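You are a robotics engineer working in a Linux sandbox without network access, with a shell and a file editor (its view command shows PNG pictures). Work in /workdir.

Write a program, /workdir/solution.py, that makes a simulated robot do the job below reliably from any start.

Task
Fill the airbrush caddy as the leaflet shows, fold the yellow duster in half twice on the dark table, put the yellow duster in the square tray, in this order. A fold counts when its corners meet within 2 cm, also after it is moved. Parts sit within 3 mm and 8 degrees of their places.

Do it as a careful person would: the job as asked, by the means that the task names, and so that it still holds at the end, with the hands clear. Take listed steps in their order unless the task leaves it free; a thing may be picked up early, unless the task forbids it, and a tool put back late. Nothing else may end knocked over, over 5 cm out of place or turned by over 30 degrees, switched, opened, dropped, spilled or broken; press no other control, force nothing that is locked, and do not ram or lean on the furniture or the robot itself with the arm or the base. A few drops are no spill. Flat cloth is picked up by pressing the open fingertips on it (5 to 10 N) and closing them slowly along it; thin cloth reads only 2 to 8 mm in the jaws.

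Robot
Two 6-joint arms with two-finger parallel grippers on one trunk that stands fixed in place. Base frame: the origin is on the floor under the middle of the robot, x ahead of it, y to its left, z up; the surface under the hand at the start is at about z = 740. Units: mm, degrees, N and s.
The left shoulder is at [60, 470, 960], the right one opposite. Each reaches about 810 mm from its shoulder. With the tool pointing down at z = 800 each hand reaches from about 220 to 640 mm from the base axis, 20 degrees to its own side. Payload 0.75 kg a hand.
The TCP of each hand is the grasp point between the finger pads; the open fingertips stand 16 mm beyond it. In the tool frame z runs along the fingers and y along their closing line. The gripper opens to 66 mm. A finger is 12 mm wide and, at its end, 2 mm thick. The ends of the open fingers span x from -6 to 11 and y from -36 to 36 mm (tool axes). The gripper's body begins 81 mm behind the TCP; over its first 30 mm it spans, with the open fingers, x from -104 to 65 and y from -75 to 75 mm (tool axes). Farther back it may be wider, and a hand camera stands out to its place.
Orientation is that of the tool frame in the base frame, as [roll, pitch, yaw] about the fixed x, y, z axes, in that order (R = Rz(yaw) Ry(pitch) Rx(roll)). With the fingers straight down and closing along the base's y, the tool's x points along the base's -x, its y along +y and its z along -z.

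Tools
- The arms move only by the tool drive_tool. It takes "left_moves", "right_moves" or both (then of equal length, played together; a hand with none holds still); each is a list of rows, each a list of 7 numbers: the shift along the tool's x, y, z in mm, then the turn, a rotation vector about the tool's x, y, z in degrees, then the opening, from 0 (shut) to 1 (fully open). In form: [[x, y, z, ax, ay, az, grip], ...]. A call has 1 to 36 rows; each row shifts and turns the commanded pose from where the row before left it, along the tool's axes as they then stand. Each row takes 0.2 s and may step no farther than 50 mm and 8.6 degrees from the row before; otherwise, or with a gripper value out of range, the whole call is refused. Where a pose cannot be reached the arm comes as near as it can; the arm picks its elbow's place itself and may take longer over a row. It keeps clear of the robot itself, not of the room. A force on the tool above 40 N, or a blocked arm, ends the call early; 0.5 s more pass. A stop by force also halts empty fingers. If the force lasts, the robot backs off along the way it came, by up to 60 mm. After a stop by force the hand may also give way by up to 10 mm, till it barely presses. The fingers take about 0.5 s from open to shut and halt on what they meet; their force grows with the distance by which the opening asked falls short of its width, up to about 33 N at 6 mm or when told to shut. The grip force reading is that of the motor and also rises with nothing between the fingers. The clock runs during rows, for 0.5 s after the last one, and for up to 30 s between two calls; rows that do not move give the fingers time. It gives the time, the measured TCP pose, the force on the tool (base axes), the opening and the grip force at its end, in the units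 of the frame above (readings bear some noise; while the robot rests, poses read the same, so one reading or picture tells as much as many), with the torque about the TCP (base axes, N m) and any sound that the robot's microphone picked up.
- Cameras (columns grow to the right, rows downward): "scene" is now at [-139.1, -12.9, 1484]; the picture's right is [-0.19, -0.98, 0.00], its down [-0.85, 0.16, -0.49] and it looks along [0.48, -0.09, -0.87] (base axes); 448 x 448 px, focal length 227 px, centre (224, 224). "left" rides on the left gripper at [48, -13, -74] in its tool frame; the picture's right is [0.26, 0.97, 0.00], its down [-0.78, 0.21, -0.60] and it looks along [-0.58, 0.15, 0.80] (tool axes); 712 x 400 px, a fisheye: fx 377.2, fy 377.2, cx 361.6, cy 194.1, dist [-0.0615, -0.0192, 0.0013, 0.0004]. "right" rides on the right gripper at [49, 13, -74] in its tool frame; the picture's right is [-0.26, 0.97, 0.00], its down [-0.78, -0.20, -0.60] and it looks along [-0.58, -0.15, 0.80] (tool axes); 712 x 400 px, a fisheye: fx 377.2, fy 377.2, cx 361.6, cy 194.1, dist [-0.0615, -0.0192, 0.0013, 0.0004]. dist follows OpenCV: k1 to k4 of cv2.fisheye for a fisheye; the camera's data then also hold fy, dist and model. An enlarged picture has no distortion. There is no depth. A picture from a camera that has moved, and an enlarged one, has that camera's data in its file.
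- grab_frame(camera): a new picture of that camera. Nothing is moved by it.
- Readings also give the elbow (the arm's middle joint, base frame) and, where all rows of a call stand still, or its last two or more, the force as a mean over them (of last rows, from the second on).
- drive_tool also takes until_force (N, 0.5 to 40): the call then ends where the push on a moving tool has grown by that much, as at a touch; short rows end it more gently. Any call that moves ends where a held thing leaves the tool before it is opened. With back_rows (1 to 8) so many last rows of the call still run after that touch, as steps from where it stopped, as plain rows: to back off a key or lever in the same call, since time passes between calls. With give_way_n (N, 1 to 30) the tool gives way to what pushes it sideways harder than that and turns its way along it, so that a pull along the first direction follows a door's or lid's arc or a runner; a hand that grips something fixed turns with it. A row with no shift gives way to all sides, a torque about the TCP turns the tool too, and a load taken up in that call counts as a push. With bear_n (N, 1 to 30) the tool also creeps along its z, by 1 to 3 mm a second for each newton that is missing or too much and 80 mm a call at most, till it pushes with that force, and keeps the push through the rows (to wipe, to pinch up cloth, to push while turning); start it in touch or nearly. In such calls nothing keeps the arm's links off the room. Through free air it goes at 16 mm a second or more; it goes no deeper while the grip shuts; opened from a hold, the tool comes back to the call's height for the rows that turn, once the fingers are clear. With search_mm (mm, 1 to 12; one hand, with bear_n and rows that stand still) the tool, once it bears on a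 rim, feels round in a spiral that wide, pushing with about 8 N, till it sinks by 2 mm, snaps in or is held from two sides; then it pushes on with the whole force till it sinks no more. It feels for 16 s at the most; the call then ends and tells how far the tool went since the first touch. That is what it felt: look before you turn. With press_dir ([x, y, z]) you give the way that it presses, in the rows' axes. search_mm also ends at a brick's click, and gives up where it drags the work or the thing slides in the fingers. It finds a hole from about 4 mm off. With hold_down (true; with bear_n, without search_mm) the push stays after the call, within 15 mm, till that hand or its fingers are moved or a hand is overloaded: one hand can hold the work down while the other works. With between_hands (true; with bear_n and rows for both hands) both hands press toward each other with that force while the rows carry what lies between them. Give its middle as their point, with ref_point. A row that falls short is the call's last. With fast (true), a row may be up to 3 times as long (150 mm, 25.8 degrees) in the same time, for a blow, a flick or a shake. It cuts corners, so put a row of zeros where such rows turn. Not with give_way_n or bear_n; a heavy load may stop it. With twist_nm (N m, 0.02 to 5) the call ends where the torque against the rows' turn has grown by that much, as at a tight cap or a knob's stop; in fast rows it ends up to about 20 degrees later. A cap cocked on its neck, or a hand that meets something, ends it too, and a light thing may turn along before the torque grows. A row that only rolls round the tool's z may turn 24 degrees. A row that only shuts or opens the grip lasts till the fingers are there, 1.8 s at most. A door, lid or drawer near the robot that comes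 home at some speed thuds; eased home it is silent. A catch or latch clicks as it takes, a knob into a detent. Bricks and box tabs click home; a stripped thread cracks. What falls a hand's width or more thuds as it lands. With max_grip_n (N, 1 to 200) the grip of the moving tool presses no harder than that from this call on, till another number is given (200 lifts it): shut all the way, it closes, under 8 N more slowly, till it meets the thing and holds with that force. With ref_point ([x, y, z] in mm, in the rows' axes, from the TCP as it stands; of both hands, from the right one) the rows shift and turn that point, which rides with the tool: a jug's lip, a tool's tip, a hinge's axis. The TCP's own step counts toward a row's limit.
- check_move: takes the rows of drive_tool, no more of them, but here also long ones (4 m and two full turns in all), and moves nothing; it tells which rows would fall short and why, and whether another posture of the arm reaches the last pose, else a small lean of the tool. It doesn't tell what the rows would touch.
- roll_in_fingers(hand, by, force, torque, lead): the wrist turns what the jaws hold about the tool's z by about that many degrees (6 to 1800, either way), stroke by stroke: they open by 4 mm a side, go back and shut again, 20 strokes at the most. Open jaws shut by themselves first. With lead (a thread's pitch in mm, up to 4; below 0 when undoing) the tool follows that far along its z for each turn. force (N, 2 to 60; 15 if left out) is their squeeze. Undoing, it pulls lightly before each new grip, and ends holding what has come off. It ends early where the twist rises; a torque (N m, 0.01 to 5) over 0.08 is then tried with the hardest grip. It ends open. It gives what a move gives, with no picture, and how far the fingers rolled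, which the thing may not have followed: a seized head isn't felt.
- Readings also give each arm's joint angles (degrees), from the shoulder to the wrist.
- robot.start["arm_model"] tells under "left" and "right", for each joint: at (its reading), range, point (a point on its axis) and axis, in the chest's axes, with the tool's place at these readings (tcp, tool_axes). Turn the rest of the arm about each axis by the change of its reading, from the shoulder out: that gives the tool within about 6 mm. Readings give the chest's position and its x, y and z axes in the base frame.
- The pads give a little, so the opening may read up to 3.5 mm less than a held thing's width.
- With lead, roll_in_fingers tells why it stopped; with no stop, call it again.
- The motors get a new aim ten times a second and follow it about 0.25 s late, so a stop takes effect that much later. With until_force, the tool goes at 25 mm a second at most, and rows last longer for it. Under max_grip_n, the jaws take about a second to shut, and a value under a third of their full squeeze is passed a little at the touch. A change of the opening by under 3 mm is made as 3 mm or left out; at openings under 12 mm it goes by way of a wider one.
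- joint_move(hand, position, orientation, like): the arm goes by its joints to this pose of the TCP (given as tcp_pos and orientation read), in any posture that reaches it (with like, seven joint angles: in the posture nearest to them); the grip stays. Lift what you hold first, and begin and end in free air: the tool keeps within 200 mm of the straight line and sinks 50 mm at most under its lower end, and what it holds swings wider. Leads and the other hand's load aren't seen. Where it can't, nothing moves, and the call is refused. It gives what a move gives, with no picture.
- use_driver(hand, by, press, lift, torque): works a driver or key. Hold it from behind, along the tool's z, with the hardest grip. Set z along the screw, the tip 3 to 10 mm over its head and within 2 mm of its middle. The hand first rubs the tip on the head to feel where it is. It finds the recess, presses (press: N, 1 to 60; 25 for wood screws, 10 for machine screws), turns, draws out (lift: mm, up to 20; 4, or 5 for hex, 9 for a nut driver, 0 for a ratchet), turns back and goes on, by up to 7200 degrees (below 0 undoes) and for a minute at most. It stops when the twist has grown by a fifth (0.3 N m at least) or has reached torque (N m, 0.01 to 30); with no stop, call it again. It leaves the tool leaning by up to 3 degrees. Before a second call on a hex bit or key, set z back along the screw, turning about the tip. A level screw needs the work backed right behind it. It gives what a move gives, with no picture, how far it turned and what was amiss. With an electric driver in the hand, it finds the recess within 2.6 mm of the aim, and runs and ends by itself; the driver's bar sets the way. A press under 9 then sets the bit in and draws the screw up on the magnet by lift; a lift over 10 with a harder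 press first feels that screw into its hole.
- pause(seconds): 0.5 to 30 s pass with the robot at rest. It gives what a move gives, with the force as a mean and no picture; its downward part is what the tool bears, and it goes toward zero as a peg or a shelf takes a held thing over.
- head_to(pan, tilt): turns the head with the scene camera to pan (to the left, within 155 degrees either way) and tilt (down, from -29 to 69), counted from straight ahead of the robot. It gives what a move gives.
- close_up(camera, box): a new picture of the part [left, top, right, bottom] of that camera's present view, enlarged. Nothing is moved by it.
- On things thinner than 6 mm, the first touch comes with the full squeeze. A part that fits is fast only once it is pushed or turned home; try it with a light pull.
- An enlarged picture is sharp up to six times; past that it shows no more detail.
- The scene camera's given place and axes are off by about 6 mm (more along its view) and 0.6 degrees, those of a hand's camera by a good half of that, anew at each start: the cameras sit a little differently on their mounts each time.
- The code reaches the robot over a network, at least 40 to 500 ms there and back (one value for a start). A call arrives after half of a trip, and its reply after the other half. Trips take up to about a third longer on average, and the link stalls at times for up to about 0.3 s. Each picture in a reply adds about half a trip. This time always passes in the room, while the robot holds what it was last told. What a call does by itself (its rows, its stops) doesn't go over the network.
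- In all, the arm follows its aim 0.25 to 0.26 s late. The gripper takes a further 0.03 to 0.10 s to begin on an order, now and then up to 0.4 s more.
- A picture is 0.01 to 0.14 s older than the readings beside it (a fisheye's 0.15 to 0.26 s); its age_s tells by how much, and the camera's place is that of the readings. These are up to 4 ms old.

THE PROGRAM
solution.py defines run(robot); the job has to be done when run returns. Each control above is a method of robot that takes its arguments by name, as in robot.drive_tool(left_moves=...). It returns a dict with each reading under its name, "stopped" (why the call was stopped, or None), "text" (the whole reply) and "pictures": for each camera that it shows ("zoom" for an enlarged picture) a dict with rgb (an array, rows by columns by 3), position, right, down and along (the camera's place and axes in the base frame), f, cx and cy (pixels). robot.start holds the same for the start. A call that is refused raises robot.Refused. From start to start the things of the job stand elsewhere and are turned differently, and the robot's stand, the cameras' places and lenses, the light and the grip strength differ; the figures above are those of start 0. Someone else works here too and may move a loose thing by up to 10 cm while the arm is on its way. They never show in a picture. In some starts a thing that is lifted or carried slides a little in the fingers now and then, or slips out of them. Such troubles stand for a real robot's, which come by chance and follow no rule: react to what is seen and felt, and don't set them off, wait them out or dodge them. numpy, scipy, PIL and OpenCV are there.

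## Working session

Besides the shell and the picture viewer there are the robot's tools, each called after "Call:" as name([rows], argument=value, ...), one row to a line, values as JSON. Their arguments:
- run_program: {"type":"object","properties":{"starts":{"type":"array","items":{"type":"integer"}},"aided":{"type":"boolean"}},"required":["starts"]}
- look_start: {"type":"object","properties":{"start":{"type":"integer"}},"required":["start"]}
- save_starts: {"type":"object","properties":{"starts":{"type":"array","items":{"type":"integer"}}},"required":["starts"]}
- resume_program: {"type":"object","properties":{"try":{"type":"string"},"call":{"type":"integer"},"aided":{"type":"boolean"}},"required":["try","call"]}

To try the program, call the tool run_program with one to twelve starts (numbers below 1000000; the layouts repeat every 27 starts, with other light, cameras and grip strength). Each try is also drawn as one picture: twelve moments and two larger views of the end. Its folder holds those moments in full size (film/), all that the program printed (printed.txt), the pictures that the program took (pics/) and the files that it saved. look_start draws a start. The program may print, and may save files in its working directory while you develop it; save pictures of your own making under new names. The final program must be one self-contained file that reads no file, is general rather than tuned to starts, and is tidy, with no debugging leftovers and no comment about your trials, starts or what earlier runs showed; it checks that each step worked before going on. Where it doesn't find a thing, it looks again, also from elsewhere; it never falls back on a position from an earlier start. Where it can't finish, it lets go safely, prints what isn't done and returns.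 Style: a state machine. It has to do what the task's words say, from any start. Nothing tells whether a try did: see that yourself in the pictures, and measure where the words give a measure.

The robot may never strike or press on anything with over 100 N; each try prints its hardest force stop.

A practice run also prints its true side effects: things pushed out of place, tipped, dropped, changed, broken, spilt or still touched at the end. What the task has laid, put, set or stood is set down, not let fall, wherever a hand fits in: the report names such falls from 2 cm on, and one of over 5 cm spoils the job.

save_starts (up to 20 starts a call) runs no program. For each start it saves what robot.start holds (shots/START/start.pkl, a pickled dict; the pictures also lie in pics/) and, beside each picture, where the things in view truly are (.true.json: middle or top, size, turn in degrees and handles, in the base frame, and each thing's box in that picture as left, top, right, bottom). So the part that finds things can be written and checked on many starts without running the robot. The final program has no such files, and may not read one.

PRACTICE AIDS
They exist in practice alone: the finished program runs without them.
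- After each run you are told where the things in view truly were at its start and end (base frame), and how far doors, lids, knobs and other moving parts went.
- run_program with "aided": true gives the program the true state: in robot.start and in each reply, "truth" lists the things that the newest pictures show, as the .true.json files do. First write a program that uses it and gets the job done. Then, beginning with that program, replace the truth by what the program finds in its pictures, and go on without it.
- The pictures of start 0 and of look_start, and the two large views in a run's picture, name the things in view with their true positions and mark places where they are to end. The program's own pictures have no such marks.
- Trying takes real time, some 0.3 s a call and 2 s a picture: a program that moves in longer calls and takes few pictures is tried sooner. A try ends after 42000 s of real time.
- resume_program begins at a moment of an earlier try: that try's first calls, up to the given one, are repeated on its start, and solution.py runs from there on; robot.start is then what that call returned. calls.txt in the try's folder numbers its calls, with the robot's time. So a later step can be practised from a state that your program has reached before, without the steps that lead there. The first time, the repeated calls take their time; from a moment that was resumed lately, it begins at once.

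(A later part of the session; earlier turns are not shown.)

```bash
cd /workdir; cat src/70_cloth.py
```

```text
# ------------------------------------------------------ handling the duster

TIP = np.array([3.5, 0, Fingers.TIP])       # the middle of the fingertips
P = dict(force=3, gap=(0, 5, -3, 0, 5), shift=3, roll=(0, 0, 0, 0, 0), most=22, opening=(0, 35, 34, 0, 44), tilt=(0, 2, 1, 0, 8), inset=(0, 13, 20, 0, 0), lead=(0, 14, 27, 0, 0), beyond=(0, -4, 3, 0, 0), stretch=4, drop=9, iron=-3, wedge=(0, 1, 1), room=36, tow=42, retry=3.2, cameras=1)  # dev
def probe(*a): pass  # dev
record, seen, _job, _stage = probe, probe, [0], ['']  # dev


def tips_at(rotation, point):
    """Tool poses that have the fingertips at a point, for a rotation or a stack of them."""
    T = np.tile(np.eye(4), rotation.shape[:-2] + (1, 1))
    T[..., :3, :3], T[..., :3, 3] = rotation, point - rotation @ TIP
    return T


def tips(arm):
    return carry(arm.T, TIP)


def at_height(points, height):
    """Points moved to a height over the table."""
    return points * (1, 1, 0) + Z * (TABLE_Z + height)


class Pinch:
    """One or two hands that hold an edge of the duster. Their fingers close along `ahead`, the way that the
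    edge faces; `sides` tells for each hand whether its camera is to the left (1) or to the right (-1) of that.
    Points are rows, one for each hand."""
    LEANS = np.arange(-48, 49, 4.0)

    def __init__(self, world, sides, ahead, leans, layers, cameras=1):
        self.world, self.arms, self.sides, self.ahead = world, list(sides), np.array(list(sides.values())), ahead
        self.attitudes, self.leans, self.layers, self.cameras = None, np.array(leans, float), layers, cameras
        self.opening, self.tilt, self.inset, self.gap = P['opening'][layers], P['tilt'][layers], P['inset'][layers], P['gap'][layers]
        self.tab = self.opening - self.gap - 4      # how much of the cloth is in the fingers
        self.onward = Z * 35        # how much farther the hands have to be able to go from a stance

    @property
    def across(self):
        return np.cross(Z, self.ahead)

    @property
    def outward(self):
        return np.outer(self.sides, self.across)

    @property
    def poses(self):
        return np.array([arm.T for arm in self.arms])

    @property
    def points(self):
        return np.array([tips(arm) for arm in self.arms])

    def reverse(self):
        """Call the opposite direction ahead."""
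        self.ahead, self.attitudes, self.sides, self.leans = -self.ahead, -self.attitudes, -self.sides, -self.leans

    def stance(self, points, tilt=0, play=20):
        """Tool poses with the fingertips at the points: in reach, clear of each other and near to the last ones.
        They may lean sideways, and differ by about `play` from the wished tilt, which puts the wrist ahead."""
        attitudes = np.array(list(itertools.product(self.LEANS, self.LEANS if play else [tilt])))
        rotations = turn(Z * bearing(self.ahead)) @ hinge(Y, attitudes[:, 1]) @ hinge(X, attitudes[:, 0])
        ranked = []
        for index, (arm, point) in enumerate(zip(self.arms, points)):
            poses = tips_at(rotations @ pointing(-90 * self.sides[index] * self.cameras), point)
            cost = (((attitudes - (self.leans[index], tilt)) / (12, play or 1)) ** 2).sum(1)
            cost += posture_cost(arm, poses) + posture_cost(arm, shifted(poses, self.onward))
            if self.attitudes is not None:
                cost += (((attitudes - self.attitudes[index]) / 20) ** 2).sum(1)
            order, cloud = np.argsort(cost)[:min(150, np.isfinite(cost).sum())], hand_cloud(arm, max(arm.opening, 10))
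            if len(order):
                gap = self.world.clearance(shifted(poses[order], Z * 6), cloud, off_walls=8)
                cost[order] += np.maximum(8 - gap, 0) ** 2 / 8
                order = order[gap > 2.5]
            ranked.append([(cost[k], attitudes[k], poses[k], carry(poses[k], cloud)) for k in order])
        for choice in sorted(itertools.product(*ranked), key=lambda choice: sum(option[0] for option in choice))[:3000]:
            _, attitudes, poses, clouds = zip(*choice)
            if len(clouds) == 1 or cKDTree(clouds[0]).query(clouds[1], distance_upper_bound=22)[0].min() > 22:
                self.attitudes = np.array(attitudes)
                return np.array(poses)
        raise Trouble('the hands do not reach the duster')

    def through(self, stances, pace=0.4, opening=None, free=True):
        """Take the hands through stances, without a halt between them."""
        tip = pose(position=TIP)
        ways = np.array([self.poses, *stances]).swapaxes(0, 1) @ tip
        twists = np.array([list(map(twist_between, way, way[1:])) for way in ways])
        marks = np.r_[0, np.cumsum(np.maximum(norm(twists[..., :3]) / 45, norm(twists[..., 3:]) / 8).max(0) + 0.01)]
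        shares = np.interp(eased(int(2 + 1.5 * marks[-1] / pace)) * marks[-1], marks, np.arange(len(marks)))
        legs = np.minimum(shares.astype(int), len(stances) - 1)
        drive({arm: arm.route(np.array([twisted(way[leg], twist[leg] * (share - leg)) for leg, share in zip(legs, shares)]) @ inverse(tip))
               for arm, way, twist in zip(self.arms, ways, twists)}, opening, free)
        note('through', self.attitudes.ravel(), *[np.r_[tips(arm) - way[-1, :3, 3], arm.opening] for arm, way in zip(self.arms, ways)])  # dev

    def way_to(self, start, end, turned=0, play=20):
        """Stances from one set of points to another, whose line and the fingers turn by an angle on the way."""
        count = int(max(norm(end - start).max() / 45, abs(turned) / 12)) + 1
        stances, spokes = [], start - start.mean(0)
        rest = end - start.mean(0) - spokes @ turn(Z * turned).T
        for share in np.arange(1, count + 1) / count:
            self.ahead = turn(Z * turned / count) @ self.ahead
            stances.append(self.stance(start.mean(0) + spokes @ turn(Z * turned * share).T + rest * share, play=play))
        return stances

    def go(self, *waypoints, turned=0, play=20, pace=0.4):
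        """Take the fingertips through sets of points; on the last leg they turn by an angle."""
        stops = [self.points, *waypoints]
        self.through([stance for start, end in zip(stops, waypoints)
                      for stance in self.way_to(start, end, turned * (end is waypoints[-1]), play)], pace)
        self.check_hold()

    def settle(self, points, within=2):
        settle(dict(zip(self.arms, points)), TIP, within, 2, 1)

    def check_hold(self):
        if min(arm.opening for arm in self.arms) < 0.4:
            raise Trouble('the duster is not in the fingers')

    def standing(self, T, point, opening, finger=1):
        """A tool pose, shifted so that the fingertip ahead (1) or behind (-1) stands with its inner edge at a point."""
        side = finger * np.sign(T[:3, 1] @ self.ahead)
        T = tips_at(T[:3, :3], point - T[:3, 1] * side * opening / 2)
        sole = carry(T, [(x, side * (opening / 2 + y), Fingers.TIP) for x in (-2, 9) for y in (0, 2)])
        return shifted(T, Z * (point[2] - sole[:, 2].min()))

    def footing(self, edges):
        """Tool poses with the open fingers astride points of the edge, the one ahead just outside of it."""
        middles = at_height(edges + self.ahead * (self.gap - self.opening / 2), 2 + self.opening / 2 * np.sin(self.tilt * RAD))
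        return np.array([self.standing(T, at_height(edge + self.ahead * self.gap, 0), self.opening)
                         for T, edge in zip(self.stance(middles, self.tilt, 0), edges)])

    def edge_seen(self, arm, edge, outward):
        """Where exactly to take the edge, as the hand camera sees it."""
        edge = at_height(edge, self.layers)
        view = arm.look(frame_at(edge, 40))
        before = edge  # dev
        if self.inset:
            edge = cloth_corner(view, edge + outward * self.inset, self.ahead + outward) - outward * self.inset
        offsets = cloth_rim(view, edge) - edge
        beyond = (offsets @ self.ahead)[abs(offsets @ outward) < 9].max(initial=-99)
        mark(view, 'edge', [before, edge, edge + self.ahead * beyond]); note('edge', arm.name, edge + self.ahead * beyond - before)  # dev
        if abs(beyond) > 30:
            raise Trouble("the duster's edge is not where it was seen")
        return edge + self.ahead * beyond

    def take(self, points):
        """Pinch the edge at points, or just inside of them where they are corners, and lift it a little."""
        edges = points - self.outward * self.inset
        footing = self.footing(edges)
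        for arm, T in zip(self.arms, shifted(footing, self.outward * 14 - footing[:, :3, 2] * 40)):
            travel(self.world, arm, T, arm.WIDEST)
        edges = np.array([self.edge_seen(*each) for each in zip(self.arms, edges, self.outward)])
        over = shifted(self.footing(edges), Z * (8 + self.layers))
        self.through([shifted(over, Z)], 0.3, self.opening)
        for arm, T in zip(self.arms, over):
            arm.settle(T, TIP, tries=0)
        self.settle((over @ np.r_[TIP, 1])[:, :3], 1.2)
        self.leans, self.span = self.attitudes[:, 0], norm(edges[0] - edges[-1])
        probe('before', self.arms[:1], dict(edges=edges))  # dev
        self.scoop(at_height(edges + self.ahead * self.gap, 2 * (self.gap < 0)))
        self.through([shifted(self.poses, Z * 20)], 0.15, 0, False)
        probe('held', self.arms)  # dev
        self.onward = Z * 5
        self.check_hold()

    def left_behind(self, arm, outward):
        """The share of yellow on the table under a raised corner."""
        patch = at_height(tips(arm) + [self.ahead * ahead + outward * out for ahead in range(0, 15, 2) for out in range(-6, 11, 2)], 2)
        view = arm.look(frame_at(patch.mean(0), 45))
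        mark(view, 'under', patch[[0, 8, -9, -1]])  # dev
        return Colours(sample(view.sharp, view.project(patch)) / View.EDGE_WEIGHTS - view.balance).yellowness.mean()

    def pressing(self, arm, poses):
        return arm.route(np.array(poses)) + arm.spring(-Z * P['force'], poses[-1])

    def scoop(self, starts):
        """Press the fingertips down and close them slowly; the one ahead goes the whole way and raises the edge."""
        widths = np.r_[np.linspace(self.opening, 0, int(self.opening / 3.3) + 1), 0, 0]
        tilts = np.clip(np.arctan2(P['roll'][self.layers], widths) / RAD, self.tilt, P['most']) - self.tilt
        poses = {arm: [self.standing(pose(turn(self.across * tilt)) @ arm.T, start - self.ahead * (self.opening - max(width, 3)), width)
                       for width, tilt in zip(widths, tilts)]
                 for arm, start in zip(self.arms, starts)}
        row = 0
        for _ in range(3):
            drive({arm: np.vstack([arm.route(straight(arm.T, poses[arm][row], count=3)), self.pressing(arm, poses[arm][row:row + 1])])
                   for arm in self.arms}, free=False, max_grip_n=200)
            note('press', *[np.r_[tips(arm) - carry(poses[arm][row], TIP), arm.read('wrist_force')] for arm in self.arms])  # dev
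            if not drive({arm: self.pressing(arm, poses[arm][row + 1:]) for arm in self.arms}, widths[row + 1:], False, True):
                break
            row = min(np.argmax(widths < min(arm.opening for arm in self.arms) + 1), len(widths) - 2)
        note('closed', *[np.r_[tips(arm) - carry(poses[arm][-1], TIP), arm.read('wrist_force'), arm.opening, arm.read('grasp_force')] for arm in self.arms])  # dev

    def over(self, corners, short, height):
        """Where the fingertips are when the held corners are a little short of others, with the edge just taut."""
        points = at_height(corners - self.outward * self.inset - self.ahead * (self.tab + short) + X * P['shift'] * (self.layers == 1), height)
        return points.mean(0) + unit(points - points.mean(0)) * (self.span + P['stretch']) / 2

    def corners_seen(self, corners):
        """The corners that lie ahead, as far as the hand cameras see them."""
        corners = at_height(corners, self.layers)
        for index, (arm, outward) in enumerate(zip(self.arms, self.outward)):
            view = arm.look(frame_at(corners[index], 45))
            before = corners[index].copy()  # dev
            try:
                corners[index] = cloth_corner(view, corners[index], self.ahead + outward)
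            except Trouble:
                note('corner not seen', arm.name)  # dev
                pass
            mark(view, 'corner', [before, corners[index]]); note('corner', arm.name, corners[index], corners[index] - before)  # dev
        return corners

    def lay_on(self, corners, radius):
        """Bring the held corners down on the ones that lie ahead, let go and smooth them.
        The layers do not slide on each other: where the corners end is decided as the fold closes."""
        thickness, lead = 4 * self.layers, P['lead'][self.layers]
        corners = self.corners_seen(corners)
        self.go(self.over(corners, radius - self.tab, radius - self.tab + 2), self.over(corners, 90 - lead, thickness + 85), play=12, pace=0.3)
        corners = self.corners_seen(corners)
        if self.layers == 1:
            self.ahead = unit(np.cross(self.sides @ corners, Z))
        self.onward = self.ahead * 24 + Z * 10
        for height in (66, 40):
            goals = self.over(corners, height - lead, thickness + height)
            self.go(goals, play=8, pace=0.12)
            if height > 50:
                self.settle(goals)
            probe(f'at {height}', self.arms[:1], dict(corners=corners, goals=goals))  # dev
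        corners = self.corners_seen(corners)
        goals = self.over(corners, -P['beyond'][self.layers], thickness + P['drop'])
        self.go(goals + Z * 3 - self.ahead * 2, play=8, pace=0.15)
        self.settle(goals)
        probe('laid', self.arms, dict(corners=corners, goals=goals))  # dev
        self.let_go()
        (self.flatten if P['wedge'][self.layers] else self.smooth)(corners)
        self.leave()

    def flatten(self, corners):
        """Push over the kink that the fingers have left in the edge, and press it down."""
        for inset in self.inset + np.array([2, 12, 22]):
            spots = at_height(corners - self.outward * inset, 4 * self.layers + 2)
            with suppress(Trouble):
                *way, ends = [self.stance(spots - self.ahead * back + Z * up, play=10) for back, up in ((26, 26), (26, 15), (18, 6), (5, 0))]
                break
        else:
            return
        self.through(way[:1], 0.3, 0)
        self.through(way[1:2], 0.2)
        self.settle((way[1] @ np.r_[TIP, 1])[:, :3], 3)
        drive({arm: np.vstack([arm.route(np.concatenate([straight(arm.T, near, count=3), straight(near, end, count=3)])),
                               self.pressing(arm, [shifted(end, -Z * 2)] * 3)])
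               for arm, near, end in zip(self.arms, way[2], ends)}, free=False)
        note('pressed', *[np.r_[tips(arm) - carry(end, TIP), arm.read('wrist_force')] for arm, end in zip(self.arms, ends)])  # dev
        probe('stroked', self.arms)  # dev
        self.through([shifted(self.poses, Z * 25)], 0.2, free=False)
        probe('smoothed', self.arms)  # dev

    def let_go(self):
        """Open the finger ahead, so that the edge falls that way."""
        widths = np.linspace(8, 44, 5)
        ways = [np.array([shifted(T, (Z * abs(T[2, 1]) + self.ahead) * (width - 4) / 2) for width in widths]) for T in self.poses]
        drive({arm: arm.route(way) for arm, way in zip(self.arms, ways)}, widths, False)
        self.onward = Z * 5
        self.through([shifted(self.poses, Z * 18)], 0.2)
        probe('opened', self.arms)  # dev

    def smooth(self, corners):
        """Hold the cloth down with one fingertip, and stroke the kink out of its edge with the other."""
        anchors = at_height(corners - self.outward * 12 - self.ahead * 42, 4 * self.layers)
        stance, widths = self.stance(anchors + self.ahead * 12 + Z * 6, P['iron'], 0), np.linspace(6, 52, 9)
        ways = [[self.standing(T, anchor, width, -1) for width in widths] for T, anchor in zip(stance, anchors)]
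        starts = np.array([way[0] for way in ways])
        self.through([shifted(starts, Z * 26)], 0.3, 6)
        self.through([shifted(starts, Z * 6)], 0.2)
        drive({arm: np.vstack([arm.route(straight(arm.T, way[0], count=2)), self.pressing(arm, [way[0], *way, way[-1]])])
               for arm, way in zip(self.arms, ways)}, np.r_[6, 6, 6, widths, widths[-1]], False)
        note('stroked', *[np.r_[tips(arm) - carry(way[-1], TIP), arm.read('wrist_force'), np.arcsin(arm.T[2, 1]) / RAD] for arm, way in zip(self.arms, ways)])  # dev
        probe('stroked', self.arms)  # dev
        self.through([shifted(self.poses, Z * 25)], 0.2, free=False)
        probe('smoothed', self.arms)  # dev

    def slide(self, start, shift):
        """Press the shut fingers on the cloth and draw it over the table."""
        (arm,), (T,) = self.arms, self.stance(at_height(start, 2 * self.layers)[None])
        travel(self.world, arm, shifted(T, Z * 30), 0)
        arm.move(shifted(T, Z * 6), pace=0.3)
        arm.follow(np.vstack([arm.route(straight(arm.T, T, count=2)), self.pressing(arm, [T, *straight(T, shifted(T, shift), 0.15)])]), free=False)
        self.through([shifted(self.poses, Z * 30)], 0.2, free=False)

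    def leave(self):
        up = self.points + Z * 30
        aside = up + Z * 30 + [Y * 70 * arm.side for arm in self.arms]
        self.through(self.way_to(self.points, up, play=8) + self.way_to(up, aside, play=8))


def fold_once(world, left, right):
    """Take the duster up by its near edge, turn it, lay half of it down and the other half on that."""
    near_right, far_right, far_left, near_left = world.duster.corners
    span = (near_right + near_left - far_right - far_left) / 2
    length, width = norm(span), norm(near_left - near_right)
    x = max(world.table_edge + 12 + width / 2, 422)
    lowest, highest = world.tray.middle[1] + 105 + (P['room'] if x < 480 else 12) + length / 4, world.board_edge - 18 - length / 4
    middle = np.array([x, np.clip(-110, lowest, highest), 0])
    pinch = Pinch(world, {left: -1, right: 1}, unit(span), (20, 4), 1)
    pinch.take(np.array([near_left, near_right]))

    hang = length - pinch.tab
    spokes, edge = np.outer((-1, 1), X) * pinch.span / 2, middle + Y * length / 4
    start, turned = pinch.points, wrap(-90 - bearing(pinch.ahead))
    high = at_height(edge + Y * 15, hang + 20)
    pinch.go(at_height(start, 110), high - X * 40 + spokes @ turn(-Z * turned).T, high + spokes, turned=turned)
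    probe('turned')  # dev
    pinch.go(at_height(edge - Y * 25 + spokes, hang - 18), at_height(edge - Y * (length / 2 + 8) + spokes, length / 2 - 18), pace=0.3)
    pinch.reverse()
    probe('half down', (), dict(edge=edge))  # dev
    pinch.lay_on(at_height(edge + pinch.outward * width / 2, 1), length / 2)


def fold_again(world, left, right):
    """Turn the near end of the halved duster over onto its far end."""
    near_right, far_right, far_left, near_left = world.duster.corners
    span = (near_right + near_left - far_right - far_left) / 2
    pinch = Pinch(world, {left: -1, right: 1}, unit(span), (24, -12) if P['cameras'] < 0 else (28, -20), 2, P['cameras'])
    pinch.take(np.array([near_left, near_right]))
    pinch.go(at_height(pinch.points, 55), play=8, pace=0.25)
    under = pinch.left_behind(left, pinch.outward[0])
    note('under', under); record(_job[0], '2 taken')  # dev
    if under > 0.5:
        pinch.go(at_height(pinch.points + pinch.ahead * 6, 14), play=8, pace=0.25)
        pinch.let_go()
        pinch.leave()
        raise Trouble('only one layer is in the fingers')
    pinch.reverse()
    back = np.clip(pinch.points[:, 0].mean() - max(world.table_edge - 5, 300), 0, 60)
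    pinch.go(at_height(pinch.points - pinch.ahead * back, norm(span) / 2 - 18), pace=0.3)
    probe('risen')  # dev
    pinch.lay_on(np.array([far_left, far_right]) - pinch.ahead * (55 + back), norm(span) / 2)


def stow(world, left, right):
    """Take the folded duster by a fold and draw it into the tray."""
    tray, (near_right, far_right, far_left, near_left) = world.tray, world.duster.corners
    span = (near_right + far_right - far_left - near_left) / 2
    pinch = Pinch(world, {right: -1}, unit(span), (0,), 4)
    edge = world.duster.edge_near((near_right + far_right) / 2, pinch.ahead)
    room = tray.distance(at_height(edge, 15)[None])[0]
    note('room', room)  # dev
    if room < 28:
        return pinch.slide(world.duster.middle - pinch.ahead * 35, pinch.ahead * (room - 40))
    pinch.take(edge[None])
    turned = (bearing(tray.T[:3, 0]) - bearing(span) + 45) % 90 - 45
    ahead = turn(Z * turned) @ pinch.ahead
    goal = at_height(tray.middle + ahead * (norm(span) / 2 - pinch.tab + 4), Tray.FLOOR + 16)[None]
    pinch.go(at_height(pinch.points, P['tow']), at_height(goal - ahead * 40, P['tow']), turned=turned, pace=0.3)
    probe('over tray')  # dev
    pinch.go(goal, play=12, pace=0.25)
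    probe('laid', pinch.arms)  # dev
    pinch.let_go()
    pinch.leave()
```

```bash
cd /workdir; cat src/60_parts.py src/80_job.py
```

```text
# ------------------------------------------------------- handling the parts

def frame_round(thing, margin):
    """Points round a thing, to frame a picture."""
    points = carry(thing.T, thing.shape.surface(12)[0])
    return np.concatenate([points + step * margin for step in (X, -X, Y, -Y)])


def frame_at(point, half):
    return point + half * np.array([X + Y, X - Y, Y - X, -X - Y])


def park(world, arm):
    """Take a hand out to its side, where it hides nothing."""
    if not arm.parked:
        goal = pose(pointing(0), (330, 540 * arm.side, 1050))
        if world is None:
            arm.jump(arm.chain.joints(goal))
        else:
            travel(world, arm, goal, arm.WIDEST)
        arm.parked = True


def withdraw(world, arm):
    """Lift an empty hand straight up from wherever it was left."""
    if arm.T[2, 3] < BOARD_Z + 110:
        way = straight(arm.T, raised(arm.T, BOARD_Z + 110), 0.3)
        reachable = np.cumprod(arm.margin(arm.calibration.joints(way)).min(1) > -1.4) > 0
        if reachable.any():
            arm.follow(arm.route(way[reachable]), free=False)


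def hover(world, arm, target, distance, turned=0, lean=0):
    """Bring the hand camera over a target, at a distance that is safe for what is known of the arm."""
    heading = bearing(target - arm.chain.shoulder) + turned
    unsure = arm.uncertainty(viewpoint(world, arm, target, distance, heading, lean, 20))
    goal = viewpoint(world, arm, target, distance, heading, lean, min(10 + 3 * unsure, 80))
    travel(world, arm, goal, arm.WIDEST, min(12 + 2 * unsure, 35))


def calibrate(world, arm):
    """Learn how the hand truly lies from views of the caddy and of the fingertips."""
    target = carry(world.caddy.T, (10, 0, Caddy.TOP))
    frame = carry(world.caddy.T, list(itertools.product((-150, 110), (-150, 150), (15,))))
    views, fingertips = 0, False
    for turned, lean in ((0, 10), (50, 10), (-155, -25), (-40, 20), (20, 0), (0, 25)):
        hover(world, arm, target, 250, turned, lean)
        fingertips = fingertips or arm.find_fingertips()
        view = arm.look(frame)
        if arm.observe(view, world.caddy, world.others()) is not None:
            views, reference = views + 1, board_tones(view, world)
            arm.tones = arm.tones if reference is None else reference
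        note('calibrate', arm.name, views, fingertips, arm.tones, arm.calibration.state[:6])  # dev
        if views >= 3 and fingertips:
            break
    if not views:
        raise Trouble(f'the {arm.name} hand does not see the caddy')
    arm.calibrated = True


def calibrate_over_duster(world, arm):
    """Extend what is known of the arm to its postures over the duster."""
    for turned, lean in ((0, 0), (-50 * arm.side, 15)):
        hover(world, arm, world.duster.middle, 260, turned, lean)
        arm.observe(arm.look(world.duster.corners), world.duster.landmark(), world.others())
    arm.knows_duster = True


def examine(world, arm, name):
    """Find out from close by how a part lies."""
    part = world.parts[name]
    for turned in (0, -70 * arm.side, 50 * arm.side):
        hover(world, arm, part.middle, 130 + part.shape.reach, turned)
        view = arm.look(frame_at(part.middle, part.shape.reach + 22))
        seen = Finder(view, world).find([name]).get(name)
        if seen is not None and norm(seen.middle - part.middle) < 40:
            seen.plain, world.parts[name] = True, seen
            return
    raise Trouble(f'the {name} is not where it was seen')


def is_seated(world, arm, name):
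    """Whether the hand camera, from one of a few sides, sees a part in its place."""
    part, others = Thing(name, shape_of(name), world.place(name)), world.others(name)
    for turned in (0, -60 * arm.side, 50 * arm.side):
        hover(world, arm, part.middle, 150 + part.shape.reach, turned)
        view = arm.look(frame_at(part.middle, part.shape.reach + 40))
        arm.observe(view, world.caddy, others + [part])
        seen = arm.observe(view, part, others + [world.caddy])
        note('  seated', name, seen and merit_of(view, seen, others + [world.caddy]), seen and np.array(world.error(seen)))  # dev
        if seen is not None and world.fits(seen) and merit_of(view, seen, others + [world.caddy]) > 0.8:
            return True
    return False


def matching_tool(tool, held, goal):
    """The tool pose nearest to `tool` that puts a held part at a goal pose."""
    if held.shape is AIRBRUSH:
        return goal @ inverse(held.T)
    rotation = swing(tool[:3, :3] @ held.T[:3, 2], goal[:3, 2]) @ tool[:3, :3]
    return pose(rotation, goal[:3, 3] - rotation @ held.T[:3, 3])


class Handler:
    """Carries out one move of a part."""
    SQUEEZE = 20
    DEPTH = Caddy.TOP - Caddy.FLOOR

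    def __init__(self, world, move):
        self.world, self.move, self.arm, self.name = world, move, move.arm, move.part.name
        self.opening = move.width + PLAY

    def run(self):
        self.take()
        self.put()

    def put(self):
        self.bring()
        if self.move.final and self.name in KIT:
            self.seat()
        else:
            self.set_down()
        self.release()

    def sight(self, margin):
        """Look at the part where it is expected, and note where it is."""
        arm, world, expected = self.arm, self.world, self.world.parts[self.name]
        view, others = arm.look(frame_round(expected, margin)), world.others(self.name) + [world.caddy]
        seen = arm.observe(view, expected, others)
        note('  merit', seen and merit_of(view, seen, others), seen and np.array(seen.why), view.balance)  # dev
        if seen is None or view.edge_match(seen, others) < 0.25:
            raise Trouble(f'the {self.name} is not where it was expected')
        world.parts[self.name] = seen
        return seen

    def take(self):
        arm, world, part = self.arm, self.world, self.move.part
        held = part.at(inverse(self.move.pick) @ part.T)
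        unsure = arm.uncertainty(self.move.pick)
        tool, wide = self.move.pick, min(self.opening + 24, arm.WIDEST)
        travel(world, arm, clear_above(world, arm, tool, hand_cloud(arm, wide), least=38 + 3 * unsure), wide)
        tool = matching_tool(tool, held, self.sight(10 + 2 * unsure).T)
        arm.move(shifted(tool, Z * 24), self.opening)
        arm.settle(shifted(tool, Z * 24), within=1.5)
        part = self.sight(8)
        tool = matching_tool(tool, held, part.T)
        arm.move(shifted(tool, Z), pace=0.3)
        arm.settle(tool, PAD, within=0.9)
        note('at grasp', unsure, arm.miss(tool, PAD))  # dev
        if norm(arm.miss(tool, PAD)) > 4:
            raise Trouble(f'the fingers do not get round the {self.name}')
        held = part.at(inverse(arm.T) @ part.T)
        arm.follow([arm.q] * 5, 0, False, max_grip_n=self.SQUEEZE)
        note('closed', arm.opening, self.move.width, arm.read('grasp_force'))  # dev
        if abs(arm.opening + 1 - self.move.width) > 3.5:
            arm.set_opening(self.opening)
            raise Trouble(f'the fingers did not close on the {self.name}')
        arm.held = held.at(shifted(held.T, -Y * held.middle[1])) if held.shape is not AIRBRUSH else held
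        del world.parts[self.name]

    def inspect(self, doubt):
        """Measure, in one picture, the caddy and how the part sits in the fingers."""
        arm, world = self.arm, self.world
        arm.check_hold(self.move.width)
        load = arm.held.at(arm.T @ arm.held.T)
        frame = frame_round(load, 6)
        if self.move.final:
            frame = np.vstack([frame, self.move.goal[:3, 3] + [(x, y, 12) for x in (-42, 42) for y in (-55, 55)]])
        view = arm.look(frame)
        if self.move.final and arm.observe(view, world.caddy, world.others() + [load], least=0.4) is None:
            raise Trouble('the caddy is not where it was')
        load = arm.held.at(arm.T @ arm.held.T)
        pad = lever(load.T[:3, 3] - carry(arm.T, PAD))
        doubt = pad @ spread(np.multiply((1, 0.4, 1), doubt), np.multiply((0.6, 2.5, 0.6), doubt), arm.T[:3, :3]) @ pad.T
        found = search(load, view, doubt, world.others() + [world.caddy])
        note('in hand', twist_between(arm.held.T, inverse(arm.T) @ found.T), round(found.found, 2), arm.opening)  # dev
        if found.found < 0.35:
            raise Trouble(f'the {self.name} is not seen in the fingers')
        arm.held = load.at(inverse(arm.T) @ found.T)

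    def tool_at(self, height):
        """The tool pose that holds the part this high over its goal."""
        return shifted(matching_tool(self.move.place, self.arm.held, self.move.goal), Z * height)

    def height(self):
        return (self.arm.T @ self.arm.held.T)[2, 3] - self.move.goal[2, 3]

    def bring(self):
        arm, world = self.arm, self.world
        cloud = np.vstack([hand_cloud(arm, self.move.width), carry(arm.held.T, arm.held.shape.surface(9)[0])])
        travel(world, arm, clear_above(world, arm, self.tool_at(0), cloud))
        self.inspect(2)

    def seat(self):
        """Line the part up over its hole and lower it to the bottom."""
        arm, depth = self.arm, self.DEPTH
        for attempt in range(4):
            arm.move(self.tool_at(depth + 6), pace=0.4)
            self.inspect(0.7)
            foot = arm.held.T[:3, 3]
            arm.move(self.tool_at(depth + 3), pace=0.3)
            arm.settle(self.tool_at(depth + 2.5), foot)
            note('over hole', arm.miss(self.tool_at(depth + 2.5), foot))  # dev
            arm.move(self.tool_at(depth - 6), pace=0.1, free=False)
            note('entered', self.height(), arm.miss(self.tool_at(0), foot), arm.read('wrist_force'))  # dev
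            if self.height() > depth - 3 and attempt:
                arm.bear(6, search_mm=4)
                note('searched', self.height(), arm.miss(self.tool_at(0), foot), arm.link.readings['text'][:400])  # dev
            if 1 < self.height() < depth - 3:
                arm.move(self.tool_at(-2), pace=0.15, free=False)
                note('bottom', self.height(), arm.miss(self.tool_at(0), foot), arm.read('wrist_force'))  # dev
            if self.height() < 3:
                return
        raise Trouble(f'the {self.name} does not go into its place')

    def set_down(self):
        """Lower the part until it stands."""
        arm = self.arm
        arm.move(self.tool_at(7), pace=0.4)
        self.inspect(0.7)
        arm.move(self.tool_at(3), pace=0.3)
        arm.settle(self.tool_at(2.5), arm.held.T[:3, 3], 0.6 if self.move.final else 1.5)
        arm.move(self.tool_at(-0.5), pace=0.1, free=False)
        note('set down', self.height(), arm.miss(self.tool_at(0), PAD))  # dev

    def release(self):
        """Open the fingers, draw back and see how the part has come to rest."""
        arm, world = self.arm, self.world
        arm.check_hold(self.move.width)
        expected = Thing(self.name, arm.held.shape, world.place(self.name) if self.move.final else self.move.goal)
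        arm.follow([arm.q] * 3, np.linspace(self.move.width, self.opening, 3), False)
        arm.held, world.parts[self.name] = None, expected
        arm.move(clear_above(world, arm, arm.T, hand_cloud(arm, self.opening), least=30), pace=0.25)
        if self.move.final or self.name in KIT:
            self.sight(14)
        else:
            expected.plain = False


# ----------------------------------------------------------------- the job

class Job:
    """The state machine. Each state is a method that gives the next state."""
    PARTS = ['airbrush', *KIT]
    WORK_AREA = [np.array([500, y, BOARD_Z]) for y in (130, -250, 480)]

    def __init__(self, robot):
        self.link = Link(robot)
        self.head, self.arms = Head(self.link), [Arm(self.link, name) for name in ('left', 'right')]
        self.world = self.planner = self.view = None
        self.placed, self.failures, self.undone = [], Counter(), []

    def run(self, state):
        while state is not None:
            save_job(self, state.__name__)  # dev
            try:
                state = state()
            except Trouble as trouble:
                note('TROUBLE', state.__name__, trouble)  # dev
                state = self.after(trouble, state)
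        if self.undone:
            print('Not done:', '; '.join(self.undone))

    @property
    def waiting(self):
        """The parts that still have to go in, in the leaflet's order."""
        return [name for name in self.PARTS if name not in self.placed and self.failures[name] < 7]

    def after(self, trouble, state):
        """Count a failure and choose the state that recovers from it."""
        if state == self.fill and self.waiting:
            self.failures[self.waiting[0]] += 1
            return self.free_hands
        self.failures[state.__name__] += 1
        if self.failures[state.__name__] < 5:
            return self.free_hands if self.waiting else self.free_duster
        self.undone.append(str(trouble))
        return None if state == self.finish else self.finish

    def alone(self, arm):
        """Get one arm ready to work, with the other out of its way."""
        for other in self.arms:
            if other is not arm:
                park(self.world, other)
        if not arm.calibrated:
            calibrate(self.world, arm)
            if arm.side < 0 and self.world.duster is not None:
                calibrate_over_duster(self.world, arm)
        return arm

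    def look_over(self, target):
        """A view of the scene camera with both hands out of it."""
        for arm in self.arms:
            park(self.world, arm)
        view = self.head.survey(target)
        balance(view, self.head.tones)
        return view

    def locate_caddy(self):
        for target in self.WORK_AREA:
            view = self.look_over(target)
            try:
                if self.world is not None and self.head.confirms(view, self.world):
                    return view
                caddy = self.head.level(view, find_caddy(view))
            except Trouble:
                continue
            if self.world is None:
                self.world = World(caddy)
                self.planner = Planner(self.world, self.arms)
            self.world.set_caddy(caddy)
            for name in self.placed:
                self.world.parts[name] = self.world.parts[name].at(self.world.place(name))
            reference = board_tones(view, self.world)
            self.head.tones = view.balance = self.head.tones if reference is None else reference
            return view
        raise Trouble('the caddy is not found')

    def survey(self):
        """Find the caddy, the duster and every part that is not yet in its place."""
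        view = self.locate_caddy()
        world = self.world
        try:
            world.duster = Cloth(view)
        except Trouble:
            world.duster = None
        loose = [name for name in self.PARTS if name not in self.placed]
        world.parts = {name: world.parts[name] for name in self.placed}
        for name in loose:
            part = Thing(name, shape_of(name), world.place(name))
            if self.failures[name] and merit_of(view, part, world.others() + [world.caddy]) > 0.85:
                world.parts[name] = part
        world.parts.update(Finder(view, world).find([name for name in loose if name not in world.parts]))
        return self.fill if all(name in world.parts for name in self.waiting) else self.seek

    def seek(self):
        """Look for missing parts to both sides, then from above with a hand camera."""
        world = self.world
        spots = carry(world.caddy.T, [(x, y, 0) for y in (0, 190, -190, -380) for x in (-190, -20)])
        for index, target in enumerate(self.WORK_AREA[1:] + list(spots)):
            missing = [name for name in self.waiting if name not in world.parts]
            if not missing:
                break
            if index < 2:
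                view = self.look_over(target)
            else:
                arm = self.alone(self.arms[int(target[1] < -100)])
                hover(world, arm, target, 300)
                view = arm.look(frame_at(target, 130))
            world.parts.update(Finder(view, world).find(missing))
        return self.fill

    def fill(self):
        """Take the next part one move nearer to its place."""
        if not self.waiting:
            return self.review
        name, world = self.waiting[0], self.world
        if name not in world.parts:
            raise Trouble(f'the {name} is not found')
        if not world.parts[name].plain:
            examine(world, self.alone(self.arms[int(world.parts[name].middle[1] < -120)]), name)
        move = self.planner.next_move(world.parts[name], self.failures[name])
        note('PLAN', name, move.arm.name, move.final, move.cost, move.width, move.pick[:3, 2], move.goal[:3, 3], move.arm.calibration.joints(move.pick), move.arm.calibration.joints(move.place))  # dev
        self.alone(move.arm)
        Handler(world, move).run()
        self.failures[name] += 0.5
        note('RESULT', name, np.array(world.error(world.parts[name])))  # dev
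        if world.fits(world.parts[name]):
            self.tick_off(name)
        return self.recheck

    def tick_off(self, name):
        self.world.parts[name] = Thing(name, shape_of(name), self.world.place(name))
        self.placed.append(name)

    def near_place(self):
        """The next part, if it was last seen at about its place."""
        parts = self.world.parts if self.world else {}
        return [name for name in self.waiting[:1] if name in parts and self.world.error(parts[name])[0] < 6]

    def recheck(self):
        """Look once more at a part that may be in its place after all."""
        for name in self.near_place():
            if is_seated(self.world, self.alone(self.arms[0]), name):
                self.tick_off(name)
        return self.fill

    def free_hands(self):
        """Put down what a hand still holds and draw it back."""
        for arm in self.arms:
            if arm.held is not None and arm.opening > 5:
                Handler(self.world, self.planner.aside(arm)).put()
            arm.held = None
            if not arm.parked and self.world is not None:
                withdraw(self.world, arm)
        self.recheck()
        return self.survey

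    def review(self):
        """See that no part has been pushed from its place by a later one."""
        view, world = self.locate_caddy(), self.world
        for name in self.placed:
            note('review', name, merit_of(view, world.parts[name], world.others(name) + [world.caddy]), np.array(world.parts[name].why))  # dev
            pass
        return self.see_duster

    def see_duster(self):
        """Find the duster and the tray, and tell by its outline what is to be done with it next."""
        world = self.world
        for shift in ((-130, -414, 0), (-130, -250, 0), (-100, -600, 0)):
            view = self.look_over(at_height(world.caddy.T[:3, 3] + shift, 0))
            try:
                world.duster = duster = Cloth(view)
                if world.tray is None or norm(duster.middle - world.tray.middle) > 90:
                    world.tray = find_tray(view)
            except Trouble:
                continue
            seen(self, view)  # dev
            if duster.whole:
                break
        else:
            raise Trouble('the duster and the tray are not seen')
        if norm(duster.middle - world.tray.middle) < 45:
            return self.finish
        return {0: self.fold_once, 1: self.fold_again, 2: self.stow}.get(duster.folds, self.spread)

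    def fold_once(self):
        for arm in self.arms[::-1]:
            if not arm.knows_duster:
                calibrate_over_duster(self.world, self.alone(arm))
        fold_once(self.world, *self.arms)
        return self.see_duster

    def fold_again(self):
        fold_again(self.world, *self.arms)
        return self.see_duster

    def stow(self):
        self.failures['stow'] += 1
        stow(self.world, *self.arms)
        return self.see_duster if self.failures['stow'] < 5 else self.finish

    def spread(self):
        self.undone.append('the duster is rumpled')
        return self.finish

    def free_duster(self):
        """Lower the duster where a hand still holds it, let go and draw back."""
        for arm in self.arms:
            if not arm.parked:
                if 0.4 < arm.opening < 15 and tips(arm)[2] > TABLE_Z + 30:
                    arm.move(shifted(arm.T, Z * (TABLE_Z + 26 - tips(arm)[2])), pace=0.3, free=False)
        for arm in self.arms:
            if not arm.parked:
                arm.set_opening(44)
                withdraw(self.world, arm)
        return self.see_duster

    def finish(self):
        self.undone += [f'the {name} is not in the caddy' for name in self.PARTS if name not in self.placed]
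        for arm in self.arms:
            park(self.world, arm)
        return None


def run(robot):
    job = Job(robot)
    job.run(job.survey)
```

```bash
cd /workdir; cat src/50_plan.py
```

```text
# ---------------------------------------------------------------- planning

class World:
    """What is known of the table and the things on it."""

    def __init__(self, caddy):
        self.parts, self.duster, self.tray = {}, None, None
        self.set_caddy(caddy)

    def set_caddy(self, caddy):
        self.caddy = Thing('caddy', CADDY, caddy, spread(0.15, 0.08))
        self.board = Thing('board', BOARD, caddy @ BOARD_FROM_CADDY)
        self.table = Thing('table', Block((-2000, -2000, 0), (2000, 2000, TABLE_Z)), np.eye(4))
        self.table_edge, self.board_edge = caddy[0, 3] - 297, caddy[1, 3] - 151
        # The hands stay off the wall behind the caddy, the leaflet stand beside it and the robot's own base.
        self.walls = [Thing('wall', Block((175, -2000, -10), (900, 2000, 900)), caddy),
                      Thing('leaflet', Block((0, -640, -20), (200, -155, 305)), caddy @ pose(turn(Y * 22), (14, 0, -10))),
                      Thing('robot', Block((-500, -2000, 0), (176, 2000, 890)), np.eye(4))]

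    @property
    def floors(self):
        """What things may stand on."""
        return [self.table, self.board, self.caddy] + ([self.tray] if self.tray else [])

    def place(self, name):
        """The pose of a part when it is in the caddy."""
        if name == 'airbrush':
            return self.caddy.T @ Caddy.GROOVE
        return self.caddy.T @ pose(position=(*KIT[name][2], Caddy.FLOOR))

    def error(self, part):
        """Distance and angle of a part from its place."""
        goal = self.place(part.name)
        turned = norm(twist_between(goal, part.T)[3:]) if part.name == 'airbrush' else angle(part.T[:3, 2], goal[:3, 2])
        return norm(part.middle - part.at(goal).middle), turned

    def fits(self, part):
        off, turned = self.error(part)
        return off < 2.7 and turned < 6

    def reachable(self, points):
        """Whether points are over the open table tops."""
        x, y, _ = np.moveaxis(carry(inverse(self.caddy.T), points), -1, 0)
        return (x > -300) & (x < np.where(y > -165, 170, 25))

    def others(self, name=None):
        return [part for part in self.parts.values() if part.name != name]

    def clearance(self, poses, cloud, skip=None, off_walls=0):
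        """Least distance of a cloud in the tool frame from everything, for each pose.
        The fingertips may come three times as near to what things stand on."""
        points = (cloud @ np.swapaxes(poses[:, :3, :3], 1, 2) + poses[:, None, :3, 3]).reshape(-1, 3)
        gap = np.full(len(points), 40.0)
        low = np.flatnonzero(points[:, 2] < TABLE_Z + 130)
        for thing in self.floors:
            gap[low] = np.minimum(gap[low], thing.distance(points[low]))
        gap *= np.tile(np.where(abs(cloud[:, 2] - Fingers.TIP + 4) < 7, 3, 1), len(poses))
        for thing in self.others(skip):
            near = low[((points[low] - thing.middle) ** 2).sum(1) < (thing.shape.reach + 30) ** 2]
            gap[near] = np.minimum(gap[near], thing.distance(points[near]))
        for thing in self.walls:
            gap[thing.distance(points) < off_walls] = -1
        return gap.reshape(len(poses), -1).min(1)

    def has_room(self, part):
        """Whether a part would lie flat at its pose, with room round it."""
        points = carry(part.T, part.shape.surface(8)[0])
        on_board = self.board.distance(points * (1, 1, 0) + Z * (BOARD_Z - 5)) < 0
        return on_board.all() == on_board.any() and all(other.distance(points).min() > 14 for other in self.others(part.name) + [self.caddy])

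    def free_spots(self, skip):
        """Roomy places on the board, or failing that on the duster, to put a part down for a new grip."""
        grid = np.stack(np.meshgrid(np.arange(-140, 0, 20), np.arange(-120, 121, 20), 0), -1).reshape(-1, 3)
        spots = [(point, 0) for point in carry(self.board.T, grid)]
        if self.duster is not None:
            middle = self.duster.middle
            spots += [(middle + (x, y, 0), 3) for x in range(-90, 91, 30) for y in range(-90, 91, 30)]
        points = np.array([point for point, _ in spots])
        room = np.min([thing.distance(points + 15 * Z) for thing in self.others(skip) + [self.caddy]], 0)
        chosen = []
        for index in np.argsort([extra * 30 - min(gap, 70) for gap, (_, extra) in zip(room, spots)]):
            if room[index] > 32 and all(norm(points[index] - other) > 75 for other, _ in chosen):
                chosen.append(spots[index])
        return chosen


PLAY = 8.0      # how much wider than a part the fingers open
PAD = np.array([3.5, 0, Fingers.TIP - 3.7])     # the point of the pads that a part's axis runs through
OVER_GROOVE = 3.7       # the fingertips are on the caddy before the airbrush is at the bottom of its groove


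def hand_cloud(arm, opening):
    return np.vstack([Fingers(opening).points(), hand_points(arm.side)])


class Holds:
    """The ways to hold a part, or only a given one: tool poses in its frame, widths and costs."""

    def __init__(self, shape, only=None):
        self.spins = np.array([pose(turn(Z * spin)) for spin in range(0, 1 if shape is AIRBRUSH else 360, 10)])
        if only:
            self.T, self.width, self.cost = only[0][None], np.array([only[1]]), np.zeros(1)
            return
        if shape is AIRBRUSH:
            leans, rolls = range(40, 141, 10), range(0, 360, 10)
            grips = [(BARREL_AXIS, 6.3, height, extra) for height, extra in ((-11, 0), (2, 0.3), (-28, 1.5), (36, 2))]
            grips.append((VALVE_AXIS, 5.5, 18, 2.5))
            options = [(grip, roll, side * lean) for grip in grips[:4] for roll in rolls for lean in leans for side in (1, -1)]
            options += [(grips[4], roll, lean) for roll in (0, 180) for lean in range(-180, 180, 10)]
        else:
            shoulder = shape.z[shape.r > shape.radius - 0.3].max()
            grips = [(np.eye(4), shape.radius, shoulder - below, extra) for below, extra in ((8, 0), (4, 0.5), (14, 0.3))]
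            if shape.height > shoulder + 15:
                grips.append((np.eye(4), 8.2, shoulder + 10, 3))
            leans = (0, 8, 16, 24, 32, 38, 43, 47, 51, 55, 60, 67, 78, 90)
            options = [(grip, 0, lean) for grip in grips for lean in sorted({*leans, *np.negative(leans)})]
        T = np.array([axis @ pose(pointing(roll, lean), Z * height) @ pose(position=-PAD)
                      for (axis, _, height, _), roll, lean in options])
        width, cost = np.array([(2 * grip[1], grip[3]) for grip, _, _ in options]).T
        clouds = {w: np.vstack([Fingers(w + PLAY).points(), hand_points(1), hand_points(-1)]) for w in set(width)}
        free = np.array([shape.distance(carry(tool, clouds[w])).min() > 2 for tool, w in zip(T, width)])
        self.T, self.width, self.cost = T[free], width[free], cost[free]


def posture_cost(arm, poses):
    """How awkward tool poses are for the arm; infinite where it can't take them."""
    q = arm.calibration.joints(poses)
    margin = arm.margin(q)
    cost = (np.maximum(1 - margin / (20, 6, 10, 40, 14, 14), 0) ** 2).sum(-1) * 3
    cost += (q[..., 3] / 110) ** 2 + (q[..., 5] / 170) ** 2
    return np.where(margin.min(-1) > 0, cost, np.inf)


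def best_tools(world, arm, part, holds, wanted, needs_view):
    """For each wanted hold of a part at its pose: the least cost and the tool pose that has it."""
    poses = part.T @ holds.spins[:, None] @ holds.T[None]
    lean = np.arccos(np.clip(-poses[..., 2, 2], -1, 1)) / RAD
    camera_dip = -np.arcsin(np.clip(poses[..., 2, 0], -1, 1)) / RAD
    askew = np.arcsin(np.clip(abs(poses[..., 2, 1]), 0, 1)) / RAD
    cost = (lean / 40) ** 2 + (askew / 8) ** 2 + needs_view * np.minimum(np.maximum(camera_dip - 12, 0) / 8, 3) ** 2
    cost[(lean > 62) | (askew > 40) | ~wanted] = np.inf
    open_ = np.isfinite(cost)
    cost[open_] += posture_cost(arm, poses[open_]) + 0.3 * posture_cost(arm, shifted(poses[open_], Z * 85))
    for width in set(holds.width):
        open_ = np.isfinite(cost) & (holds.width == width)
        if open_.any():
            gap = world.clearance(poses[open_], hand_cloud(arm, width + PLAY), part.name, 10)
            cost[open_] += np.where(gap > 2.5, np.maximum(10 - gap, 0) ** 2 / 8, np.inf)
    best, columns = cost.argmin(0), np.arange(len(holds.T))
    return cost[best, columns], poses[best, columns]


class Move:
    """One arm takes a part with one hold from where it is to a goal."""

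    def __init__(self, cost, arm, part, width, pick, goal, place, final):
        self.cost, self.arm, self.part, self.width = cost, arm, part, width
        self.pick, self.goal, self.place, self.final = pick, goal, place, final


class Planner:
    """Chooses the next move for a part: into its place, or to a spot from where that is easier."""
    DETOUR = 7.0

    def __init__(self, world, arms):
        self.world, self.arms, self.holds = world, arms, {}
        self.random = np.random.default_rng(0)

    def resting_poses(self, part, spot):
        """Poses in which a part may rest at a spot, each with the poses to let go at and their costs."""
        if part.shape is AIRBRUSH:
            flat = [pose(turn(Z * heading), spot + Z * BARREL.radius) for heading in range(30, 390, 30)]
            flat = [T for T in flat if self.world.has_room(part.at(T))]
            # Let go with its valve up, the airbrush rolls over by itself.
            return [(T, [(shifted(T, Z * roll / 12) @ pose(turn(X * roll)), roll / 25) for roll in (0, 25, 50, 68)])
                    for T in flat]
        return [(pose(position=spot), [(pose(position=spot), 0)])]

    def next_move(self, part, failures):
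        world = self.world
        if part.name not in self.holds:
            self.holds[part.name] = Holds(part.shape)
        holds = self.holds[part.name]
        every = np.ones(len(holds.T), bool)
        hold_cost = holds.cost + self.random.uniform(0, 1.5 * failures, len(holds.T))
        goal = shifted(world.place(part.name), Z * OVER_GROOVE * (part.shape is AIRBRUSH))
        picks = {arm: best_tools(world, arm, part, holds, every, True) for arm in self.arms}
        places = {arm: best_tools(world, arm, part.at(goal), holds, every, True) for arm in self.arms}

        def cheapest(arm, target, placing, extra, final):
            total = picks[arm][0] + placing[0] + hold_cost + extra + (arm is not self.arms[0])
            k = total.argmin()
            return Move(total[k], arm, part, holds.width[k], picks[arm][1][k], target, placing[1][k], final)

        best = min((cheapest(arm, goal, places[arm], 0, True) for arm in self.arms), key=lambda move: move.cost)
        floor = self.DETOUR + min(cost.min() for cost, _ in picks.values()) + min(cost.min() for cost, _ in places.values())
        for spot, spot_cost in world.free_spots(part.name):
            for rest, releases in self.resting_poses(part, spot):
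                if floor + spot_cost + 1.5 > best.cost:
                    continue
                onward = min((best_tools(world, arm, part.at(rest), holds, np.isfinite(places[arm][0]), True)[0]
                              + places[arm][0] + holds.cost).min() for arm in self.arms)
                for arm, (release, extra) in itertools.product(self.arms, releases):
                    extra += self.DETOUR + spot_cost + onward
                    placing = best_tools(world, arm, part.at(release), holds, picks[arm][0] + extra < best.cost, False)
                    best = min(best, cheapest(arm, release, placing, extra, False), key=lambda move: move.cost)
        if not np.isfinite(best.cost):
            raise Trouble(f'no way to take the {part.name}')
        return best

    def aside(self, arm):
        """A move that puts down, at a free spot, what the arm already holds."""
        held, moves = arm.held, []
        hold = Holds(held.shape, (inverse(held.T), arm.opening + 1))
        for spot, spot_cost in self.world.free_spots(held.name):
            for _, releases in self.resting_poses(held, spot):
                for release, extra in releases:
                    (cost,), (tool,) = best_tools(self.world, arm, held.at(release), hold, np.ones(1, bool), False)
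                    moves.append(Move(cost + spot_cost + extra, arm, held, hold.width[0], None, release, tool, False))
        best = min(moves, key=lambda move: move.cost, default=None)
        if best is None or not np.isfinite(best.cost):
            raise Trouble(f'no place to put the {held.name} down')
        return best


def raised(T, height):
    return shifted(T, Z * np.maximum(height - T[..., 2, 3], 0)[..., None])


def travel_route(world, arm, goal, opening, margin=12):
    """Up, across and down to a pose, as low as there is room for the hand and its load."""
    cloud = hand_cloud(arm, max(arm.opening, opening))
    if arm.held:
        cloud = np.vstack([cloud, carry(arm.held.T, arm.held.shape.surface(9)[0])])
    start, calibration = arm.T, arm.calibration
    heights = np.arange(min(start[2, 3], goal[2, 3]), 1150, 15)
    for height, pull in sorted(itertools.product(heights, (0, 60, 130)), key=lambda way: way[0] + 0.7 * way[1]):
        a, b = raised(start, height), raised(goal, height)
        qa, qb = calibration.joints(a), calibration.joints(b)
        if min(arm.margin(qa).min(), arm.margin(qb).min()) < -1.4:
            continue
        count = max(row_count(a, b, 0.9), int(abs(qb - qa).max() / 5.5) + 2, pull // 10)

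        def across(share):
            poses = raised(calibration.tool(qa + (qb - qa) * share[:, None]), height)
            homeward = unit((arm.chain.shoulder - poses[:, :3, 3]) * (1, 1, 0))
            return shifted(poses, homeward * pull * np.sin(np.pi * share)[:, None])

        fine = across(np.linspace(0, 1, 3 * count))
        if arm.margin(calibration.joints(fine)).min() > -1.4 and world.clearance(fine, cloud).min() > margin:
            up = straight(start, a, 0.45) if a[2, 3] > start[2, 3] + 0.5 else fine[:0]
            down = straight(b, goal) if b[2, 3] > goal[2, 3] + 0.5 else fine[:0]
            return arm.route(np.concatenate([up, across(eased(count)), down])), len(up)
    raise Trouble('no free way for the hand')


def travel(world, arm, goal, opening=None, margin=12):
    """Go to a pose over everything; the fingers take their new opening on the way across."""
    now = arm.grip * arm.WIDEST
    opening = now if opening is None else opening
    route, rising = travel_route(world, arm, goal, opening, margin)
    if not arm.aim_known:
        if rising:
            arm.follow(route[:rising], free=False)
        arm.jump(route[rising - 1] if rising else arm.q)
        route, rising = route[rising:], 0
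    arm.follow(route, np.where(np.arange(len(route)) < rising, now, opening))


def clear_above(world, arm, T, cloud, skip=None, least=25):
    """The lowest pose straight above T where a cloud has room."""
    poses = shifted(np.tile(T, (14, 1, 1)), np.outer(least + 8 * np.arange(14), Z))
    return poses[np.argmax(np.r_[world.clearance(poses, cloud, skip)[:-1] > 14, True])]


def viewpoint(world, arm, target, distance, heading, lean=0, room=50):
    """A tool pose from which the hand camera sees a target, as near to the wished one as the arm allows."""
    options = np.array(list(itertools.product(range(-180, 180, 15), range(-50, 51, 10), (1, 1.25, 1.6, 2.1))))
    poses = np.tile(np.eye(4), (len(options), 1, 1))
    poses[:, :3, :3] = hinge(Z, options[:, 0]) @ hinge(-Y, options[:, 1]) @ pointing(0)
    sight = unit((-0.36, 0.12 * arm.side, 0.93)) * distance * options[:, 2:] + arm.calibration.mount[:3, 3]
    poses[:, :3, 3] = target - (poses[:, :3, :3] @ sight[..., None])[..., 0]
    cost = (posture_cost(arm, poses) + (wrap(options[:, 0] - heading) / 30) ** 2 + ((options[:, 1] - lean) / 20) ** 2
            + 6 * (options[:, 2] - 1))
    cost[poses[:, 2, 3] < TABLE_Z + 95 + room] = np.inf
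    order = np.argsort(cost)[:min(300, np.isfinite(cost).sum())]
    if len(order):
        order = order[world.clearance(poses[order], hand_cloud(arm, arm.WIDEST)) > min(room, 35)]
    if not len(order):
        raise Trouble('no pose to look from')
    return poses[order[0]]
```

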